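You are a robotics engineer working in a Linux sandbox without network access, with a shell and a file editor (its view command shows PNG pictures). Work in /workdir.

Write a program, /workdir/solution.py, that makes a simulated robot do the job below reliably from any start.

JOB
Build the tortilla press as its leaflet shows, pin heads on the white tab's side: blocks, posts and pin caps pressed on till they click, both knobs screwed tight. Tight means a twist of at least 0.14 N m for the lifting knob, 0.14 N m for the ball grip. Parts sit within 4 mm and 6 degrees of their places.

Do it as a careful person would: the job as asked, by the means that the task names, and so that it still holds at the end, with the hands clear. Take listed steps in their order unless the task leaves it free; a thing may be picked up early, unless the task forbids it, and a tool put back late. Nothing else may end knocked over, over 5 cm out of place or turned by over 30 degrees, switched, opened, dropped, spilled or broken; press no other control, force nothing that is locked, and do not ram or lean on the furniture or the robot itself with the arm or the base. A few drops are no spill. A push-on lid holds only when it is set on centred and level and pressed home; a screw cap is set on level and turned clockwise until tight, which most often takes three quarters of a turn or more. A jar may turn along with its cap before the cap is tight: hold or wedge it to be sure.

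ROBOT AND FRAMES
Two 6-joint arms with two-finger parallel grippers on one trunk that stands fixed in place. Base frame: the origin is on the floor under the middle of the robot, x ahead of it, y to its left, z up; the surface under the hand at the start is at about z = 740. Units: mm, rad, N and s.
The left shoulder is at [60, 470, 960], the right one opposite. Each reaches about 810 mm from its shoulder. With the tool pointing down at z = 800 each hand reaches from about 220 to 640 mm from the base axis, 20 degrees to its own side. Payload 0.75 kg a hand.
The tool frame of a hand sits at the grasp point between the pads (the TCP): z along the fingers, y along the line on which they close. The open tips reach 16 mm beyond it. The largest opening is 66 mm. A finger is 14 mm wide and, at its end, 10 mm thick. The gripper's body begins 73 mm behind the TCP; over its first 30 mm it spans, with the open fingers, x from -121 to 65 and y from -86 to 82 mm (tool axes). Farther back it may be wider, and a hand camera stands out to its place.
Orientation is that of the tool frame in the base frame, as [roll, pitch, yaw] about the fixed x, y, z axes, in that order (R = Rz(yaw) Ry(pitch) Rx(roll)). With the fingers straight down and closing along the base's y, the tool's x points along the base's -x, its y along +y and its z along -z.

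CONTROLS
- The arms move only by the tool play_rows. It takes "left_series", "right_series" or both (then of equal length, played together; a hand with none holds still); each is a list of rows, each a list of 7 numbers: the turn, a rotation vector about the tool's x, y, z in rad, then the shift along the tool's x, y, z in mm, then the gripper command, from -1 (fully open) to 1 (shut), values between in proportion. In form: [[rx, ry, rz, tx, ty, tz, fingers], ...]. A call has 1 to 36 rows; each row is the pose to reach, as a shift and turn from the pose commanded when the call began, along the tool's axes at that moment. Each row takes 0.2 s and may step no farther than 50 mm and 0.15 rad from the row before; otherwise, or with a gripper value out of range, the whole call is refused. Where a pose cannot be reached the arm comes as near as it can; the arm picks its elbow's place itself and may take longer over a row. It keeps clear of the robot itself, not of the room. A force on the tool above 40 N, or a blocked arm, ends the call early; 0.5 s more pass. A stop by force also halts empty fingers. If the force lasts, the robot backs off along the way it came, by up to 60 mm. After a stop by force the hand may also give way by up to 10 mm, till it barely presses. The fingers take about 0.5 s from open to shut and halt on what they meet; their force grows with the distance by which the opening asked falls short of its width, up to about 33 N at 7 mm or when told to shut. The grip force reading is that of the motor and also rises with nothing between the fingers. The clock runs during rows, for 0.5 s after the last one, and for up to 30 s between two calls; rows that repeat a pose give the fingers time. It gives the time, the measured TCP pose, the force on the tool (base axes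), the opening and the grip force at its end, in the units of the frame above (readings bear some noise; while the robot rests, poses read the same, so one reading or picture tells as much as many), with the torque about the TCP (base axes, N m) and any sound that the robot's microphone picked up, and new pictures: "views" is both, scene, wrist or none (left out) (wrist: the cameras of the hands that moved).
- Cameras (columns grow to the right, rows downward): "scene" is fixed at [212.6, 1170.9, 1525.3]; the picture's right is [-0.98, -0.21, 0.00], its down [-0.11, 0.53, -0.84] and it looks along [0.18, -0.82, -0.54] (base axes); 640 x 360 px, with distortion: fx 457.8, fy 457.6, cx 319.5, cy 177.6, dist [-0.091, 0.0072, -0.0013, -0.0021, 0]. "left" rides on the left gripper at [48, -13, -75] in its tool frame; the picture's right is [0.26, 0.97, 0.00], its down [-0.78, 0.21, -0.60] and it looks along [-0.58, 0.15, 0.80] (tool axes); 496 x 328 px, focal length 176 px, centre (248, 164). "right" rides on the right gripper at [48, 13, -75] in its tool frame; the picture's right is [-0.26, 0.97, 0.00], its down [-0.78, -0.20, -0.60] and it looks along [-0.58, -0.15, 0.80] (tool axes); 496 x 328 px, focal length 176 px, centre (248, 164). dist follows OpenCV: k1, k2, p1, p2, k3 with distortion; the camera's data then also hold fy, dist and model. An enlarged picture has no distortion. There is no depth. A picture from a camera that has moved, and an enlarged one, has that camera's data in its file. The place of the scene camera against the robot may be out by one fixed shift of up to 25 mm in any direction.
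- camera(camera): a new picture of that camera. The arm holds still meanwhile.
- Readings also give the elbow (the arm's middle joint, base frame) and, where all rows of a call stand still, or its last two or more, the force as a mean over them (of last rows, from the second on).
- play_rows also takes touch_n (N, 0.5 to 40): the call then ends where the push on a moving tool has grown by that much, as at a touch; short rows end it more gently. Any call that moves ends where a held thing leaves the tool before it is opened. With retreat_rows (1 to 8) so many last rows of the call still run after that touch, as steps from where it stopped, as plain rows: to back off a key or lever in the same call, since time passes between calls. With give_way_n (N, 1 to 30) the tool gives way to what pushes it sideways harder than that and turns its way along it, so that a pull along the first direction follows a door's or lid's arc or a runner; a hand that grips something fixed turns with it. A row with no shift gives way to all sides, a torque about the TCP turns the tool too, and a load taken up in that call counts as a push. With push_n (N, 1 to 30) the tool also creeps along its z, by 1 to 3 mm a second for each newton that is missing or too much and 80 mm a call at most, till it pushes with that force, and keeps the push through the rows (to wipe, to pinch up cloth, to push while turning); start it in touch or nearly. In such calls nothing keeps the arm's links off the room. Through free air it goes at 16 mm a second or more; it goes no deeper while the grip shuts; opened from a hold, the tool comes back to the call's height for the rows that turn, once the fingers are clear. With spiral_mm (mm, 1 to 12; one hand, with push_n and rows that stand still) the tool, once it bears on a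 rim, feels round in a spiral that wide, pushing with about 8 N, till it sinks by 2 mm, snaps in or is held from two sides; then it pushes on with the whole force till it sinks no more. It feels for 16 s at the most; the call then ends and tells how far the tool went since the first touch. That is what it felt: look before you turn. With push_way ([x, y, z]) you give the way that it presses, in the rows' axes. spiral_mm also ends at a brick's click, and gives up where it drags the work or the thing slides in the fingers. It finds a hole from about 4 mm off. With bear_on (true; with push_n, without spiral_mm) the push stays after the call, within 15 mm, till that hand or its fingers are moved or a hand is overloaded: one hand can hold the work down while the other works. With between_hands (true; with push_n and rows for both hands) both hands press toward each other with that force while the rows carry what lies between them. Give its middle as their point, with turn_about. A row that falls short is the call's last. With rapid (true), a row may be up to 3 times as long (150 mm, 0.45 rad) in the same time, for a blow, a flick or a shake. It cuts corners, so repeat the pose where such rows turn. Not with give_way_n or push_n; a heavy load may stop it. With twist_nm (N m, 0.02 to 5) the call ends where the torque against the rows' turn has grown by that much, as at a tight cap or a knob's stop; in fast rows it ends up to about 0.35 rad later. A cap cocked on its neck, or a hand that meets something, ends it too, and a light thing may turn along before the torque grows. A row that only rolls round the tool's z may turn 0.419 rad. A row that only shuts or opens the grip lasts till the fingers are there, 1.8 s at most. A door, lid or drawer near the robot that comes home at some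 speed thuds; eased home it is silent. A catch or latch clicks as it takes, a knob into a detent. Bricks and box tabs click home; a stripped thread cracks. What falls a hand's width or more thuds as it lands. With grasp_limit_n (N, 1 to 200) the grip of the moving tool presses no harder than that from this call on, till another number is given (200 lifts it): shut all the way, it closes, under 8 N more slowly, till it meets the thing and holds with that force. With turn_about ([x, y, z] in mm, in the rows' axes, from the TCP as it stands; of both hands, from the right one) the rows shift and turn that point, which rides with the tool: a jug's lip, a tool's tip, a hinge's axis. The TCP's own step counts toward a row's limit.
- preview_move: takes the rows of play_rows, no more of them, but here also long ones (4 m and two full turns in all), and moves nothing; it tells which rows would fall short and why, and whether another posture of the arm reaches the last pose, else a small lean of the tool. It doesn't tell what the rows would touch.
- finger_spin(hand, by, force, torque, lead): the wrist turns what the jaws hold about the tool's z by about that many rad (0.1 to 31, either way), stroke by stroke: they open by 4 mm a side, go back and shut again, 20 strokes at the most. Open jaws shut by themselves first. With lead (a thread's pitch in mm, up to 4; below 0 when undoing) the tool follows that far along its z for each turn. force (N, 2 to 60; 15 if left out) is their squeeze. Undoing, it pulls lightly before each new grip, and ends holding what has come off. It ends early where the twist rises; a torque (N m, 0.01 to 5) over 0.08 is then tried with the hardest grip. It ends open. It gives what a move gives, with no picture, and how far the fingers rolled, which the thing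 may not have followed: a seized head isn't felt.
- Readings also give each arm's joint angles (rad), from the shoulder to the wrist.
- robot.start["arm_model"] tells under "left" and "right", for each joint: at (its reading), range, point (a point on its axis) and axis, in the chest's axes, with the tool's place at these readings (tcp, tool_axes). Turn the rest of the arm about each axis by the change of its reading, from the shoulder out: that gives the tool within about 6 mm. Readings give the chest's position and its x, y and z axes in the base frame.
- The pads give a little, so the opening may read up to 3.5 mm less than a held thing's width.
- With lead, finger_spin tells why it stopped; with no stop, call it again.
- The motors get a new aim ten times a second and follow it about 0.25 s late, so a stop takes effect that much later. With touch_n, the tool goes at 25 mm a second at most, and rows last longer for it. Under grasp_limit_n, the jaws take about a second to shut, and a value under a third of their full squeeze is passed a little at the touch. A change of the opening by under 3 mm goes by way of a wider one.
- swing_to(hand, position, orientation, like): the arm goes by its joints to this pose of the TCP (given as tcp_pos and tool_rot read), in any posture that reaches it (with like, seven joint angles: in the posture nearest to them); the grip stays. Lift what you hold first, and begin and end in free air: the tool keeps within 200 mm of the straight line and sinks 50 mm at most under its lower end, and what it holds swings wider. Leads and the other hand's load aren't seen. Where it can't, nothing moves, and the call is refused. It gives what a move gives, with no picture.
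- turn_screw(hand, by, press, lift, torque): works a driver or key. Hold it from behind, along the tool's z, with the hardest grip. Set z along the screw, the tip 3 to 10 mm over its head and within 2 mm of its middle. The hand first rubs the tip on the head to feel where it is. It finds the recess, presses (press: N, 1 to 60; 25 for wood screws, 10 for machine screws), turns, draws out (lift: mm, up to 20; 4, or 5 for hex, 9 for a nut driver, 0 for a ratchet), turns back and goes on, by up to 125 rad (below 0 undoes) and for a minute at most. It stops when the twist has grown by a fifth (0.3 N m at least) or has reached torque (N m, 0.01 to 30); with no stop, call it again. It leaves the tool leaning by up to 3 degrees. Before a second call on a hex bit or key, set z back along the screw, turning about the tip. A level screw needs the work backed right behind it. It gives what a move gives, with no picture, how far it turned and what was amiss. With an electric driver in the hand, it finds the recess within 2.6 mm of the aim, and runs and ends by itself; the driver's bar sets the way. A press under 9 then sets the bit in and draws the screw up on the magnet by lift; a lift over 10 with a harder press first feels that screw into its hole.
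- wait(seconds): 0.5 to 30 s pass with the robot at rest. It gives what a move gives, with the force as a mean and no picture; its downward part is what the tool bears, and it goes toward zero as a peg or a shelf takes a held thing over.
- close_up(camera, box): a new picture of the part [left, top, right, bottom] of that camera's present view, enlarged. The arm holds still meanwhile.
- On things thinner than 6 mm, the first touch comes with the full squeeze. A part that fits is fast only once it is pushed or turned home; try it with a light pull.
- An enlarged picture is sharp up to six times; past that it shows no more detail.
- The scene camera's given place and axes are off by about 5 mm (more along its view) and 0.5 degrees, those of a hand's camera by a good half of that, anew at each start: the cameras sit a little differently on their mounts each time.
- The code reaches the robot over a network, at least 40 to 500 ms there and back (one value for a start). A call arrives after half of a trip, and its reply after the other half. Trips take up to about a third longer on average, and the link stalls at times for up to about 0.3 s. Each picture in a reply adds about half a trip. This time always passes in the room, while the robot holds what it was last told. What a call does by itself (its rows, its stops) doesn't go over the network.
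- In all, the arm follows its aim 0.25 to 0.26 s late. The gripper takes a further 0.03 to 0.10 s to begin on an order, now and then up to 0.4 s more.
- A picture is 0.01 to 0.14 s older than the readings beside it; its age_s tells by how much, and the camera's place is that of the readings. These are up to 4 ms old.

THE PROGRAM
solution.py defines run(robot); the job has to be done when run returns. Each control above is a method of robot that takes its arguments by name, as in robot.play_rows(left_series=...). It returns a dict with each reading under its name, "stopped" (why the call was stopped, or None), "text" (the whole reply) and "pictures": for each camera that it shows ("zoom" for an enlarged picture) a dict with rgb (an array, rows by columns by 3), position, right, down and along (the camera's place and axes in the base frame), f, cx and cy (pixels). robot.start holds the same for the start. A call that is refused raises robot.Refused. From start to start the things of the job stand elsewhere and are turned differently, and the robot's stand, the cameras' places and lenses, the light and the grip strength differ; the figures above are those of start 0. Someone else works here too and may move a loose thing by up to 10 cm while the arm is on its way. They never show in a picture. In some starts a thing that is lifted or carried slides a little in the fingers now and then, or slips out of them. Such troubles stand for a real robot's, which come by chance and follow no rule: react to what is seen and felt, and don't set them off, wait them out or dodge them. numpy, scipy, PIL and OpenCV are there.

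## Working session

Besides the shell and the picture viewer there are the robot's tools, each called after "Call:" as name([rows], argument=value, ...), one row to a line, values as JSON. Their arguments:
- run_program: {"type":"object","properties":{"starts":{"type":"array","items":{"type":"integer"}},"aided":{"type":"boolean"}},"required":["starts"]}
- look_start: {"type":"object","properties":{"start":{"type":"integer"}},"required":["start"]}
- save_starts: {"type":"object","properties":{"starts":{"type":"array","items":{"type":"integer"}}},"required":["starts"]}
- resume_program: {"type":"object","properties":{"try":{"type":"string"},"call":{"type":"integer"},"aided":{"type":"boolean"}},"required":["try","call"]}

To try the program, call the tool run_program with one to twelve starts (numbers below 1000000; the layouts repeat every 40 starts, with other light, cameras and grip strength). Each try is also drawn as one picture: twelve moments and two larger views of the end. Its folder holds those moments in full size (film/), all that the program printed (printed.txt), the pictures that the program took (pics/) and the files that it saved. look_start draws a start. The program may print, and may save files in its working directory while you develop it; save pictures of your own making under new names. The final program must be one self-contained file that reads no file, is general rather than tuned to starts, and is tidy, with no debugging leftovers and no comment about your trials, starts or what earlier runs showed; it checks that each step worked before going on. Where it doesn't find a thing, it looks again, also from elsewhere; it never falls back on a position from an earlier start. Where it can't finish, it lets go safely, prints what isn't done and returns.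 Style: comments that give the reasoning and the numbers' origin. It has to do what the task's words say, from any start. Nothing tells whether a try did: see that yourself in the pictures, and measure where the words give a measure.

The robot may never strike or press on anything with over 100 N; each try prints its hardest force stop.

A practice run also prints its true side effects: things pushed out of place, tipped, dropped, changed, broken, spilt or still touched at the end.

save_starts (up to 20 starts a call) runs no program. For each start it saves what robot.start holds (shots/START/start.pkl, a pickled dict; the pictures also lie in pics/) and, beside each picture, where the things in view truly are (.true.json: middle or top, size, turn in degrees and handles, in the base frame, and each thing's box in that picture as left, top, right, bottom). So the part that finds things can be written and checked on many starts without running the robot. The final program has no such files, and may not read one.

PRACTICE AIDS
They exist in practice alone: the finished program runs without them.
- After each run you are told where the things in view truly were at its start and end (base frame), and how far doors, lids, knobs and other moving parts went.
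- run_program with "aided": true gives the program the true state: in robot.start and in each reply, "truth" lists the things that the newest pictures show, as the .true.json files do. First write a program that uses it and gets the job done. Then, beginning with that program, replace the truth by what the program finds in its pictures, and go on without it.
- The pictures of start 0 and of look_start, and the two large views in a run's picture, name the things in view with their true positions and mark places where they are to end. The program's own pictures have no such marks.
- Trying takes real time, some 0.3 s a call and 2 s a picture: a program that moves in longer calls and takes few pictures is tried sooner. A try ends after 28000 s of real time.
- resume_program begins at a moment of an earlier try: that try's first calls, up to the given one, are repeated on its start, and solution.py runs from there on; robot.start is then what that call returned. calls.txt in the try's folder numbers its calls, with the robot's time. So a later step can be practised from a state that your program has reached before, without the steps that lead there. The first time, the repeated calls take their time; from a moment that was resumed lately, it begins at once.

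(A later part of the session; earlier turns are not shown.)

```bash
cd /workdir; cat src/g_plan.py
```

```text
# ----------------------------------------------------------------------------------------------
# Ways to hold the parts, and the choice among them
# ----------------------------------------------------------------------------------------------
PINCH = 10.0     # the pads take a part about this far along the fingers from the TCP
RELAY = 1.5      # what a stop on the way costs, in the measure of Arm.effort


class Grip:
    """The tool's pose in a part's frame. The fingers close along one of the part's axes. They come
    down along another, leaning by some degrees, till their lowest corner is level with a point."""

    def __init__(self, point, closing, up, lean, width, room=12.0, cost=0.0):
        R = np.array([np.cross(closing, -up), closing, -up]).T @ rot(-lean * DEG * Y)
        corner = (16 - PINCH) * np.cos(lean * DEG) + 7 * abs(np.sin(lean * DEG))
        self.pose = frame(R, point + corner * up - PINCH * R[:, 2])
        self.width, self.opening, self.cost = width, min(width + room, OPEN), cost
        self.up, self.square = up, self

    def slanted(self, degrees):
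        """The same grip with the hand leaning sideways, for a part that is out of reach otherwise.
        The part tips as the pads shut, and ends in the square grip."""
        grip = copy.copy(self)
        along = unit(np.cross(self.pose[:3, 1], self.up))
        pinch = apply(self.pose, PINCH * Z)
        lift = (self.opening / 2 + 10) * abs(np.sin(degrees * DEG)) - 1.5
        grip.pose = shift(*(pinch + lift * self.up)) @ turn(degrees * DEG * along) @ shift(*-pinch) @ self.pose
        grip.cost = self.cost + abs(degrees) / 8
        return grip


def grips_of(kind):
    """The grips with which a part can be fitted."""
    ways = {"block": [(8 * Z, Y, Z, 16), (8 * Z, X, Z, 40)],
            "post": [(32 * Z, Y, Z, 16), (48 * Z, Y, Z, 16, 12, 0.2), (32 * Z, X, Z, 40)],
            "disc": [((0, -89, 6.5), Y, Z, 15), ((0, -89, 5), X, Z, 22, 12, 1.0)],
            "plate": [((-4, 0, 23), Y, Z, 30)],
            "lever": [((30, 0, 4), Y, Z, 20), ((-10, 0, 4), Y, Z, 20, 12, 0.5), ((-50, 0, 4), Y, Z, 20, 12, 2.0)],
            "long pin": [((0, 6, -8), X, -Y, 17, 8)],
            "short pin": [((0, 6, -8), X, -Y, 17, 8)],
            "cap": [((0, 3, 11), X, -Y, 16, 8)],
            "knob": [(7 * Z, Y, Z, 24.5)],
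            "ball": [(16 * Z, Y, Z, 30)]}[kind]
    sides = (1,) if kind in ("block", "post", "knob", "ball") else (1, -1)
    grips = [Grip(point, side * closing, up, lean, *more) for point, closing, up, *more in ways for side in sides
             for lean in (0, 12, 24, 34, 42, -12, -24, -34)]
    # The camera looks towards the tool's -x, where it should see the end that has to go in.
    ahead, cost = {"plate": (-X, 1.0), "lever": (X, 1.0), "long pin": (Z, 6.0), "short pin": (Z, 6.0)}.get(kind, (X, 0))
    for grip in grips:
        grip.cost += cost * (grip.pose[:3, 0] @ ahead > 0)
    return grips


def spare_grips(kind):
    """Grips that only move a part on the table: on a pin's shank, on the lever's ends, and from all
    round on what may have fallen over. Over a table the hand can lean by 50 degrees to the camera's
    side and by 40 to the other, which is just a quarter turn. The fingertips stay 3 mm inside the
    part's faces, so that it can be set down on any of them."""
    if kind in ("lever", *PIN_LENGTH):
        ways = [(x * X + 4 * Z, Y, Z, 20) for x in (70, -75)] if kind == "lever" else [((0, 3.5, 27), X, -Y, 8)]
        return [Grip(point, side * closing, up, lean, width, cost=3.0) for point, closing, up, width in ways
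                for side in (1, -1) for lean in (0, 24, 42, -24)]
    middle, halves = {"block": (13 * Z, (20, 8, 13)), "post": (38 * Z, (20, 8, 27)), "knob": (10 * Z, (12.25, 12.25, 10)),
                      "ball": (BALL * Z, (15, 15, 15)), "cap": (7.5 * Z, (8, 8, 7.5))}.get(kind, (None, None))
    grips = []
    for closing in () if middle is None else (X,) if kind in ROUND else (X, Y):
        for quarter, lean in itertools.product(range(4), (0, 20, 40, -20, -40)):
            grip = Grip(middle, closing, rot(quarter * np.pi / 2 * closing) @ Z, lean, 2 * closing @ halves, cost=1.0)
            across, _, along = np.abs(grip.pose[:3, :3].T)
            over = (16 - PINCH) * along + 7 * across - np.array(halves) + 3
            # A round part has to be taken across its middle all the same.
            back = np.clip((over / np.maximum(along, 0.3))[along > 0.3].max(), 0, 3 if kind in ROUND else 12)
            grip.pose[:3, 3] = middle - (PINCH + back) * grip.pose[:3, 2]
            grips.append(grip)
    return grips


def prods_at(point, up, out, face):
    """Poses of the shut fingers that bear on a face, given by points, and reach down to a point of it."""
    backs, prods = np.arange(-8, 30, 0.5), []
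    for yaw, lean in itertools.product(range(0, 360, 30), (0, 14, 28, 42, -14, -28)):
        prod = Grip(point, rot(yaw * DEG * up) @ X, up, lean, 0, 0)
        points = apply(inv(prod.pose), face - backs[:, None, None] * out)
        inside = np.any([(piece.distance(points) < 0).any(1) for piece in hand(0).pieces], 0)
        if inside.any() and backs[inside].max() < 14:
            prod.pose = moved(prod.pose, backs[inside].max() * out)
            prods.append(prod)
    return prods


def prods_of(kind):
    """The prods on a pin's head, on the top of a block or post, and on the base's two end faces."""
    def grid(x, y, z):
        return np.array(list(itertools.product(x, y, z)))

    if kind in PIN_LENGTH:
        return prods_at(np.array([0, 5, -HEAD]), -Y, -Z, np.vstack([ring(8, 16), ring(4, 8)]) - HEAD * Z)
    if kind == "base":
        return [prod for end in (-1, 1) for y in (-58, -45, 0, 45, 58)
                for prod in prods_at(np.array([115 * end, y, 6]), Z, end * X, grid([115 * end], range(-75, 76, 3), range(2, 21, 3)))]
    top = SHAPES[kind].pieces[0].high[2]
    return prods_at(top * Z, Z, Z, grid(np.linspace(-12, 12, 9), np.linspace(-7, 7, 5), [top]))


GRIPS = {kind: grips_of(kind) for kind in SHAPES if kind not in ("base", "rest")}
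ALL_GRIPS = {kind: grips + spare_grips(kind) for kind, grips in GRIPS.items()}
PRODS = {kind: prods_of(kind) for kind in ("base", "block", "post", *PIN_LENGTH)}
# Points on the underside of the hand, no more than 45 mm apart.
UNDERSIDE = np.array([(x, y, z) for xs, ys, z in (((-35, 0, 35), (-86, -43, 0, 43, 86), -73), ((68,), (-28, 0, 28), -68),
                                                  ((-78, -121), (-26, 0, 26), -92), ((-22, 22), (-40, 0, 40), -40),
                                                  ((-121, 38), (0,), -152)) for x in xs for y in ys], float)


def awkward(arm, tools):
    """A leaning tool sees and presses less well, and a slanting grip rolls the part as it shuts."""
    cost = arm.effort(tools) + 2 * (1 + tools[..., 2, 2]) + 6 * tools[..., 2, 1] ** 2
    return np.where((tools[..., 2, 2] < -0.6) & (abs(tools[..., 2, 1]) < 0.6), cost, np.inf)


def lies_well(kind, pose):
    return abs(pose[2, 2] - LAYS[kind][0][2, 2]) < 0.3


def turned_on(kind, lay):
    """The likenesses of a part on the table. A round one that lies is only taken from above."""
    poses = likenesses(kind, lay)
    return poses[[0, 12]] if kind in ROUND and abs(lay[2, 2]) < 0.9 else poses


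class Hold:
    """One hand on a part that stands in some pose."""

    def __init__(self, cost=np.inf, arm=None, grip=None, pose=None):
        self.cost, self.arm, self.grip, self.pose = cost, arm, grip, pose


def cheapest(holds):
    return min(holds, key=lambda hold: hold.cost, default=Hold())


def best_route(first, costs, last, relay):
    """The cheapest way from a part's place to its goal with up to three stops, as (way to hold it,
    spot) for each setting down and each taking up. first, costs and last tell what each way to hold
    it costs at its place, at each spot and at the goal."""
    to_go, onward, route = [last], [], []
    for _ in range(3):
        onward.append((costs + to_go[-1][:, None]).min(0) + relay)
        to_go.append(np.minimum(last, (costs + onward[-1]).min(1)))
    way = np.argmin(first + to_go[3])
    for stops in (3, 2, 1) if np.isfinite(first[way] + to_go[3][way]) else ():
        if to_go[stops][way] < last[way]:
            spot = np.argmin(costs[way] + onward[stops - 1])
            taker = np.argmin(costs[:, spot] + to_go[stops - 1])
            route, way = route + [(way, spot), (taker, spot)], taker
    return route


class Planner:
    def __init__(self, world):
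        self.world = world

    def hold(self, arm, part, grip, poses, opening, more=(), before=40 * Z):
        """Of some poses of a part, the one in which an arm holds it best by a grip. The hand must
        also reach a place before it, from which it comes."""
        obstacles, best = self.world.obstacles(skip=[part]) + list(more), Hold()
        costs = awkward(arm, np.array([np.eye(4), shift(*before)])[:, None] @ poses @ grip.pose).max(0) + grip.cost / 2
        for k in np.argsort(costs):
            if costs[k] >= best.cost:
                break
            tools = [moved(poses[k] @ grip.pose, lift * Z) for lift in (0, 25)]
            room = min(nearest(palm(round(opening)), tool, obstacles, 14) for tool in tools)
            cost = costs[k] + ((14 - room) / 6) ** 2
            if room < 4 or cost >= best.cost:
                continue
            room = min(nearest(hand(round(opening)), tool, obstacles, 5) for tool in tools)
            sight = apply(tools[1], arm.mount.value[:3, 3]), apply(poses[k], part.shape.middle)
            hidden = any(shape.hides(apply(inv(pose), sight[1:]), apply(inv(pose), sight[0]))[0] for shape, pose in obstacles)
            # A fingertip that may graze something is a last resort.
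            cost += (5 - room) / 8 + 3 * max(1 - room, 0) + hidden
            if room > -1 and cost < best.cost:
                best = Hold(cost, arm, grip, poses[k])
        return best

    def prod(self, part, pose, arms, more=()):
        """The best way to push on a part with the shut fingers."""
        best, before = Hold(), 30 * Z - 12 * (pose[:3, 2] if part.kind in PIN_LENGTH else -Z)
        ways = [(awkward(arm, pose @ prod.pose), arm, prod) for arm in arms for prod in PRODS[part.kind]]
        for cost, arm, prod in sorted(ways, key=lambda way: way[0]):
            if cost < best.cost:
                best = cheapest([best, self.hold(arm, part, prod, pose[None], 0, more, before)])
        if best.arm is None:
            raise Trouble(f"no hand can push the {part.kind}")
        return best

    def takes(self, part):
        poses, arms, grips = likenesses(part.kind, part.pose), self.world.arms, ALL_GRIPS[part.kind]
        takes = [self.hold(arm, part, grip, poses, grip.opening) for arm in arms for grip in grips]
        if cheapest(takes).cost > 1.5 and part.holder is None:
            takes += [self.hold(arm, part, grip.slanted(degrees), poses, grip.opening)
                      for arm in arms for grip in grips for degrees in (12, -12, 22, -22)]
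        return [take for take in takes if take.arm]

    def puts(self, part, goal, before):
        # What is to be screwed on must lie along the wrist's axis.
        goals, grips = likenesses(part.kind, goal), GRIPS[part.kind][:1 if part.kind in ("knob", "ball") else None]
        puts = [self.hold(arm, part, grip, goals, grip.width + 6, before=before) for arm in self.world.arms for grip in grips]
        return [put for put in puts if put.arm]

    def plan(self, part, puts, relay):
        """What it costs to bring a part to its goal, how to take it up, how to put it down, and
        whether that is at the goal. Where no hand does well at both ends, it is put down on the way,
        where the other hand or another grip gets it; relay is what that costs."""
        takes, ways = self.takes(part), list(itertools.product(self.world.arms, ALL_GRIPS[part.kind]))
        takes = [cheapest(take for take in takes if (take.arm, take.grip.square) == way) for way in ways]
        puts = [cheapest(put for put in puts if (put.arm, put.grip) == way) for way in ways]
        first, last = np.array([take.cost for take in takes]), 2 * np.array([put.cost for put in puts])
        best = np.argmin(first + last)
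        for margin in (20, 8) if first[best] + last[best] > first.min() + last.min() + relay else ():
            lays = LAYS[part.kind][:1 if lies_well(part.kind, part.pose) else None]
            spots, costs = self.spots(part, lays, [(arm, grip.pose, grip.opening) for arm, grip in ways], margin)
            costs, checked = costs + [[grip.cost / 2] for _, grip in ways], {}
            # These costs are rough. The best route is checked, till it holds no great surprise.
            for count in range(300):
                route = best_route(first, costs, last, relay)
                for way, k in set(route) - set(checked):
                    checked[way, k] = self.stop(part, spots[k], *ways[way])
                worse = [stop for stop in route if checked[stop].cost > costs[stop] + 1 + count / 20]
                for way, k in worse:
                    costs[way, k] = checked[way, k].cost
                    costs[way] += 0.03
                if route and not worse:
                    cost = first[route[0][0]] + sum(costs[stop] + relay / 2 for stop in route) + last[route[-1][0]]
                    return cost, takes[route[0][0]], checked[route[0]], False
                if not route:
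                    break
            if np.isfinite(first[best] + last[best]):
                break
        return first[best] + last[best], takes[best], puts[best], True

    def stop(self, part, poses, arm, grip):
        """A hold at a place on the table. The hand should stay 12 mm from all else there."""
        hold = self.hold(arm, part, grip, poses, grip.opening)
        if hold.arm:
            room = gap_between(hand(round(grip.opening)), hold.pose @ grip.pose, self.world.obstacles(skip=[part]), 12)
            hold.cost += ((12 - room) / 4) ** 2 if room > 5 else np.inf
        return hold

    def aside(self, arm, shun):
        """A place for a load, held as it is now; near the hand, but not near some points. If it has
        slid up between the fingers, it is let go up to 10 mm above the table."""
        part, obstacles = arm.load, self.world.obstacles(skip=[arm.load])
        pose, opening = likenesses(part.kind, part.pose)[0], round(min(arm.gap + 12, OPEN))
        tool, lays = inv(pose) @ arm.pose, []
        for lay in LAYS[part.kind]:
            lowest = max(apply(alike @ tool, hand(opening).corners)[:, 2].min() for alike in turned_on(part.kind, lay))
            lays.append(moved(lay, np.clip(TABLE + 2 - lowest, 0, 10) * Z))
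        spots, (costs,) = self.spots(part, lays, [(arm, tool, opening)])
        places, tipped = np.array([poses[0, :3, 3] for poses in spots]), [not lies_well(part.kind, poses[0]) for poses in spots]
        costs += np.linalg.norm(places - part.middle, axis=1) / 250 + 2 * np.array(tipped)
        costs += sum(3 * (np.linalg.norm(places - point, axis=1) < reach + part.shape.reach) for point, reach in shun)
        for k in np.argsort(costs)[:min(300, np.isfinite(costs).sum())]:
            spot = spots[k][np.argmin(awkward(arm, spots[k] @ tool))]
            if gap_between(hand(opening), spot @ tool, obstacles, 10) >= 10:
                return spot @ inv(pose) @ part.pose
        raise Trouble(f"there is no room to put the {part.kind} down")

    def stroke(self, part):
        """The hold for screwing a knob, and how far the wrist can roll to either side from it. The
        fingers, 4 mm open, keep as far from the rest of the press as leaves a useful stroke. The wrist's
        axis is up to 2 mm off the stud's, so a long stroke on the ball would lever the posts off."""
        grip, obstacles, best = GRIPS[part.kind][0], self.world.obstacles(skip=[part]), (Hold(), 0.0)
        step, poses = np.pi / 12, likenesses(part.kind, part.pose)
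        rooms = np.array([nearest(hand(round(grip.width + 9)), moved(pose @ grip.pose, -6 * Z), obstacles, 9) for pose in poses])
        for arm in self.world.arms:
            costs, rolls = awkward(arm, poses @ grip.pose), arm.angles(poses @ grip.pose)[:, 5]
            for k, half in itertools.product(range(24), range(1, 3 if part.kind == "ball" else 7)):
                span = np.arange(k - half, k + half + 1) % 24
                cost = costs[span].mean() + 4 / half + ((9 - rooms[span].min()) / 4) ** 2
                if rooms[span].min() > 1.5 and np.ptp(rolls[span]) < 4 and cost < best[0].cost:
                    best = (Hold(cost, arm, grip, poses[k]), half * step)
        if best[0].arm is None:
            raise Trouble(f"there is no room to turn the {part.kind}")
        return best

    def spots(self, part, lays, ways, margin=20):
        """Free places on the table for a part, each as the poses in which it looks the same there,
        and what each way to hold it (arm, tool in the part's frame, opening) costs at each."""
        tops, wide = self.world.tops([part], margin), self.world.tops([part], 20)
        places = np.array([(*self.world.corner + (x, y), 0) for x in range(35, 380, 25) for y in range(35, 750, 25)])
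        spots, costs = [], []
        for lay in lays:
            stands = part.kind in ROUND and abs(lay[2, 2]) > 0.9
            turns = [turn(yaw * DEG * Z) @ lay for yaw in range(0, 1 if stands else 360, 18)]
            poses = np.array([moved(pose, place) for pose in turns
                              for place in places[(tops(apply(pose, part.shape.skin[::3]) + places[:, None]) <= TABLE).all(1)]])
            poses = poses.reshape(-1, 1, 4, 4) @ inv(lay) @ turned_on(part.kind, lay)
            spots += list(poses)
            # What is dropped near an edge may fall off the table.
            risk = np.clip(1 - (poses[:, 0, :2] @ np.r_[part.shape.middle, 1] - self.world.corner).min(1) / 120, 0, 1) ** 2
            costs.append([risk + self.costs_at(arm, poses @ tool, opening, tops, wide).min(1) for arm, tool, opening in ways])
        return spots, np.hstack(costs)

    def costs_at(self, arm, tools, opening, tops, wide):
        costs = np.full(tools.shape[:2], np.inf)
        near = tools[..., 2, 2] < -0.6
        costs[near] = awkward(arm, tools[near])
        near = costs < 3
        points = np.vstack([UNDERSIDE, [(0, side * (opening / 2 + 8), 16) for side in (1, -1)]])
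        points = np.swapaxes(tools[near][:, :3, :3] @ points.T + tools[near][:, :3, 3:], 1, 2)
        body = (points[:, :-2, 2] - wide(points[:, :-2], edges=False)).min(1)
        tips = (points[:, -2:, 2] - tops(points[:, -2:], edges=False)).min(1)
        costs[near] += np.where((body > 5) & (tips > 1), np.clip(1 - body / 30, 0, 1), np.inf)
        return np.where(near, costs, np.inf)

    def end_prods(self, base):
        """For each arm, the prods on its end of the base that keep 7 mm from all else."""
        others = self.world.obstacles(skip=[base]) + [(Shape(base.shape.pieces[1:]), base.pose)]

        def clear(tool, end):
            return apply(tool, HAND_CORNERS)[:, 2].min() > 8 and all(
                gap_between(hand(0), base.pose @ moved(tool, before), others, 7) >= 7 for before in (0 * X, (12 * end, 0, 30)))

        ends = [arm.sign * np.sign(base.pose[1, 0]) for arm in self.world.arms]
        return [[prod for prod in PRODS["base"] if end * prod.pose[0, 3] > 0 and clear(prod.pose, end)] for end in ends]

    def squeeze(self, ends, way):
        """The best pair of such prods for taking the press through some poses. They should face each other."""
        rest, options = [(thing.shape, thing.pose) for thing in self.world.things if thing.root.kind == "rest"], []
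        for arm, prods in zip(self.world.arms, ends):
            holds = [Hold(awkward(arm, way @ prod.pose).max(), arm, prod, way[0]) for prod in prods]
            holds = (hold for hold in sorted(holds, key=lambda hold: hold.cost) if np.isfinite(hold.cost)
                     and all(gap_between(hand(0), tool, rest, 8) >= 8 for tool in way[1::2] @ hold.grip.pose))
            options.append(list(itertools.islice(holds, 12)))
        pairs = [(a.cost + b.cost + abs(a.grip.pose - b.grip.pose)[1, 3] / 40, (a, b)) for a, b in itertools.product(*options)]
        return next(((cost, (a, b)) for cost, (a, b) in sorted(pairs, key=lambda pair: pair[0])
                     if gap_between(hand(0), a.grip.pose, [(hand(0), b.grip.pose)], 20) >= 20), (np.inf, None))

    def slide(self, base, tasks):
        """Where the press has to stand for the first of some tasks, and if it may be for the others
        too: the prods that take it there, its poses on the way, and the parts that it would hem in.
        None if it stands well."""
        # A later task costs no more than another slide would.
        world, start, limits = self.world, base.pose, (np.inf, 11.0, 11.0)

        def worst(task, poses, errors):
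            """The press ends within about 9 mm and 3 degrees of where it is meant to."""
            corners = errors * np.array([(9, 9, 3), (-9, 9, -3), (9, -9, -3), (-9, -9, 3)])
            return np.max([task.costs(poses @ off) for off in slid(np.eye(4), corners)], 0)

        staying = [worst(task, start, 0.3) for task in tasks]
        if max(staying) < 3 and self.plan(tasks[0].part, tasks[0].puts(start), RELAY)[0] < 10:
            return None
        steps = np.array(list(itertools.product(range(-120, 61, 10), range(-280, 121, 20), range(-60, 61, 10))))
        steps = np.vstack([(0, 0, 0), steps[np.isfinite(tasks[0].costs(slid(start, steps)))]])
        poses, ends = slid(start, steps), self.end_prods(base)
        working = sum(np.minimum(np.r_[stay, worst(task, poses[1:], 1)], limit) for task, stay, limit in zip(tasks, staying, limits))
        holding = sum(np.min([awkward(arm, poses @ prod.pose) for prod in prods] + [np.full(len(poses), np.inf)], 0)
                      for arm, prods in zip(world.arms, ends))
        sliding = 3 + np.hypot(*steps.T[:2]) / 250 + np.abs(steps[:, 2]) / 40
        sliding[0] = holding[0] = 0
        # It goes straight, or sideways last, or sideways first. It should stay 12 mm from the rest and
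        # 20 mm from the table's edges; loose parts can be moved out of the way.
        shares, ways = np.linspace(0, 1, 13)[:, None], {}
        turns = [np.vstack([shares * first, first + shares * (1 - first)]) for first in np.array([(0.5,) * 3, (1, 0, 1), (0, 1, 0)])]
        rest = world.distances(world.all("rest"))
        loose = [world.distances([thing]) for thing in world.things if not thing.holder and thing.kind in GRIPS]
        for k in 1 + np.flatnonzero(np.isfinite(working + holding)[1:]):
            options = slid(start, steps[k] * np.array(turns))
            rim = np.swapaxes(options[..., :2, :] @ PRESS_RIM.T, -1, -2)
            edges = np.minimum(rim - world.corner, world.corner + (395, 775) - rim)[..., :-3, :].min((1, 2, 3))
            costs = (np.clip(12 - rest(rim).min((1, 2)), 0, None) / 5) ** 2 + (np.clip(20 - edges, 0, None) / 5) ** 2
            costs += 2 * RELAY * sum(part(rim).min((1, 2)) < 15 for part in loose) + np.array([0, 0.2, 0.2])
            ways[k], sliding[k] = options[np.argmin(costs)], sliding[k] + costs.min()
        # What it takes to fetch the parts is worked out for few places, and taken to hold round each.
        best, guesses = (np.inf, None), working + sliding + holding / 2
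        clearing = [cheapest(self.takes(task.part)).cost + 4 * RELAY for task in tasks]
        for tried in range(40):
            k = np.argmin(guesses)
            if guesses[k] >= min(best[0] - tried / 3, 50):
                break
            cost, prods = self.squeeze(ends, ways[k]) if k else (0, None)
            cost, hemmed_in = cost / 2 + sliding[k], []
            for task, limit, clear in zip(tasks, limits, clearing) if np.isfinite(cost) else ():
                with base.supposed_at(poses[k]):
                    puts = task.puts(poses[k])
                    left = self.plan(task.part, puts, RELAY)[0]
                cleared = clear + 2 * cheapest(puts).cost if k else np.inf
                cost += min(left, cleared, limit)
                if cleared < left:
                    hemmed_in.append(task.part)
            if cost < best[0]:
                best = (cost, prods and (prods, ways[k], hemmed_in))
            guesses += np.clip(cost - guesses[k], 0, 8) * np.exp(-(((steps - steps[k]) / (50, 50, 30)) ** 2).sum(1))
            guesses[k] = np.inf
        if np.isinf(best[0]):
            raise Trouble("there is no room to slide the press to where the hands can work on it")
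        return best[1]


def slid(pose, steps):
    """A level pose after each of some steps: x, y and a turn in degrees."""
    poses, yaw = np.tile(pose, steps.shape[:-1] + (1, 1)), yaw_of(pose) + steps[..., 2] * DEG
    poses[..., 0, 0], poses[..., 0, 1], poses[..., 1, 0], poses[..., 1, 1] = np.cos(yaw), -np.sin(yaw), np.sin(yaw), np.cos(yaw)
    poses[..., :2, 3] += steps[..., :2]
    return poses


# Points round the base's board, and last on the tab, which may hang over the table's edge.
PRESS_RIM = np.array([(x, y, 0, 1) for x in np.linspace(-115, 115, 13) for y in np.linspace(-75, 75, 9)
                      if abs(x) == 115 or abs(y) == 75] + [(x, -97, 0, 1) for x in (-11, 0, 11)])


def seated(thing):
    """A part's pose on the press once plate and lever lie straight."""
    if thing.kind in HINGED:
        return HINGED[thing.kind].seat
    return seated(thing.holder) @ thing.place.value if thing.holder else np.eye(4)


class Capping:
    """A pin slides freely in its holes, so one hand has to back its head while the other presses
    the cap on. These are the pairs of poses, on the press, in which the two hands keep clear of
    the press and of each other."""

    def __init__(self, planner, pin, cap):
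        self.planner, self.part = planner, cap
        press = [(thing.shape, seated(thing)) for thing in planner.world.things if thing.root is pin.root and thing is not pin]

        def clear(tool, opening, room):
            return (gap_between(hand(opening), tool, press, room) >= room and gap_between(palm(opening), tool, press, 6) >= 6
                    and apply(tool, HAND_CORNERS)[:, 2].min() > 5)

        self.holds = [(grip, seat) for seat in likenesses("cap", CAP_SEATS[pin.kind])[[0, 1, -1]] for grip in GRIPS["cap"]
                      if clear(seat @ grip.pose, 21, 1.5)]
        stops = [PIN_SEATS[pin.kind] @ prod.pose for prod in PRODS[pin.kind]]
        self.stops = np.array([tool for tool in stops if clear(tool, 0, 3)])
        self.apart = np.array([[gap_between(hand(0), stop, [(hand(21), seat @ grip.pose)], 9) >= 9 for stop in self.stops]
                               for grip, seat in self.holds])

    def ways(self, poses):
        """For poses of the press: each arm, grip and seat for the cap, with its costs. Both hands
        come from above and from the pin's ends."""
        def costs(arm, tool, out):
            return np.maximum(awkward(arm, poses @ tool), awkward(arm, poses @ moved(tool, (0, out, 30))))

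        for arm in self.planner.world.arms:
            backing = np.array([costs(self.planner.world.other(arm), stop, -12) for stop in self.stops])
            for (grip, seat), apart in zip(self.holds, self.apart):
                yield arm, grip, seat, 2 * costs(arm, seat @ grip.pose, 17) + backing[apart].min(0, initial=np.inf)

    def costs(self, poses):
        return np.min([costs for *_, costs in self.ways(poses)], 0)

    def puts(self, pose):
        return [Hold(cost / 2, arm, grip, pose @ seat) for arm, grip, seat, cost in self.ways(pose)
                if np.isfinite(cost) and self.planner.hold(arm, self.part, grip, (pose @ seat)[None], 21).arm]


class Placing:
    """The same for a part that takes one hand, a pin or the ball grip. It comes to its seat on the
    press from a place before it. A pin has a long way to go, so its costs count double."""

    def __init__(self, planner, part, seat, before):
        self.planner, self.part, self.seat, self.before = planner, part, seat, before
        seats, grips = likenesses(part.kind, seat), GRIPS[part.kind]
        if part.kind in PIN_LENGTH:
            self.tools, self.weight = seats[0] @ [grip.pose for grip in grips if not grip.cost], 2
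        else:
            self.tools, self.weight = seats[::3] @ grips[0].pose, 1

    def costs(self, poses):
        ends = [poses[..., None, :, :] @ shift(*place) @ self.tools for place in (0 * X, self.before)]
        return 2 * self.weight * np.min([np.maximum(*(awkward(arm, tools) for tools in ends)).min(-1)
                                         for arm in self.planner.world.arms], 0)

    def puts(self, pose):
        puts = self.planner.puts(self.part, pose @ self.seat, pose[:3, :3] @ self.before)
        return [Hold(self.weight * put.cost, put.arm, put.grip, put.pose) for put in puts]
```

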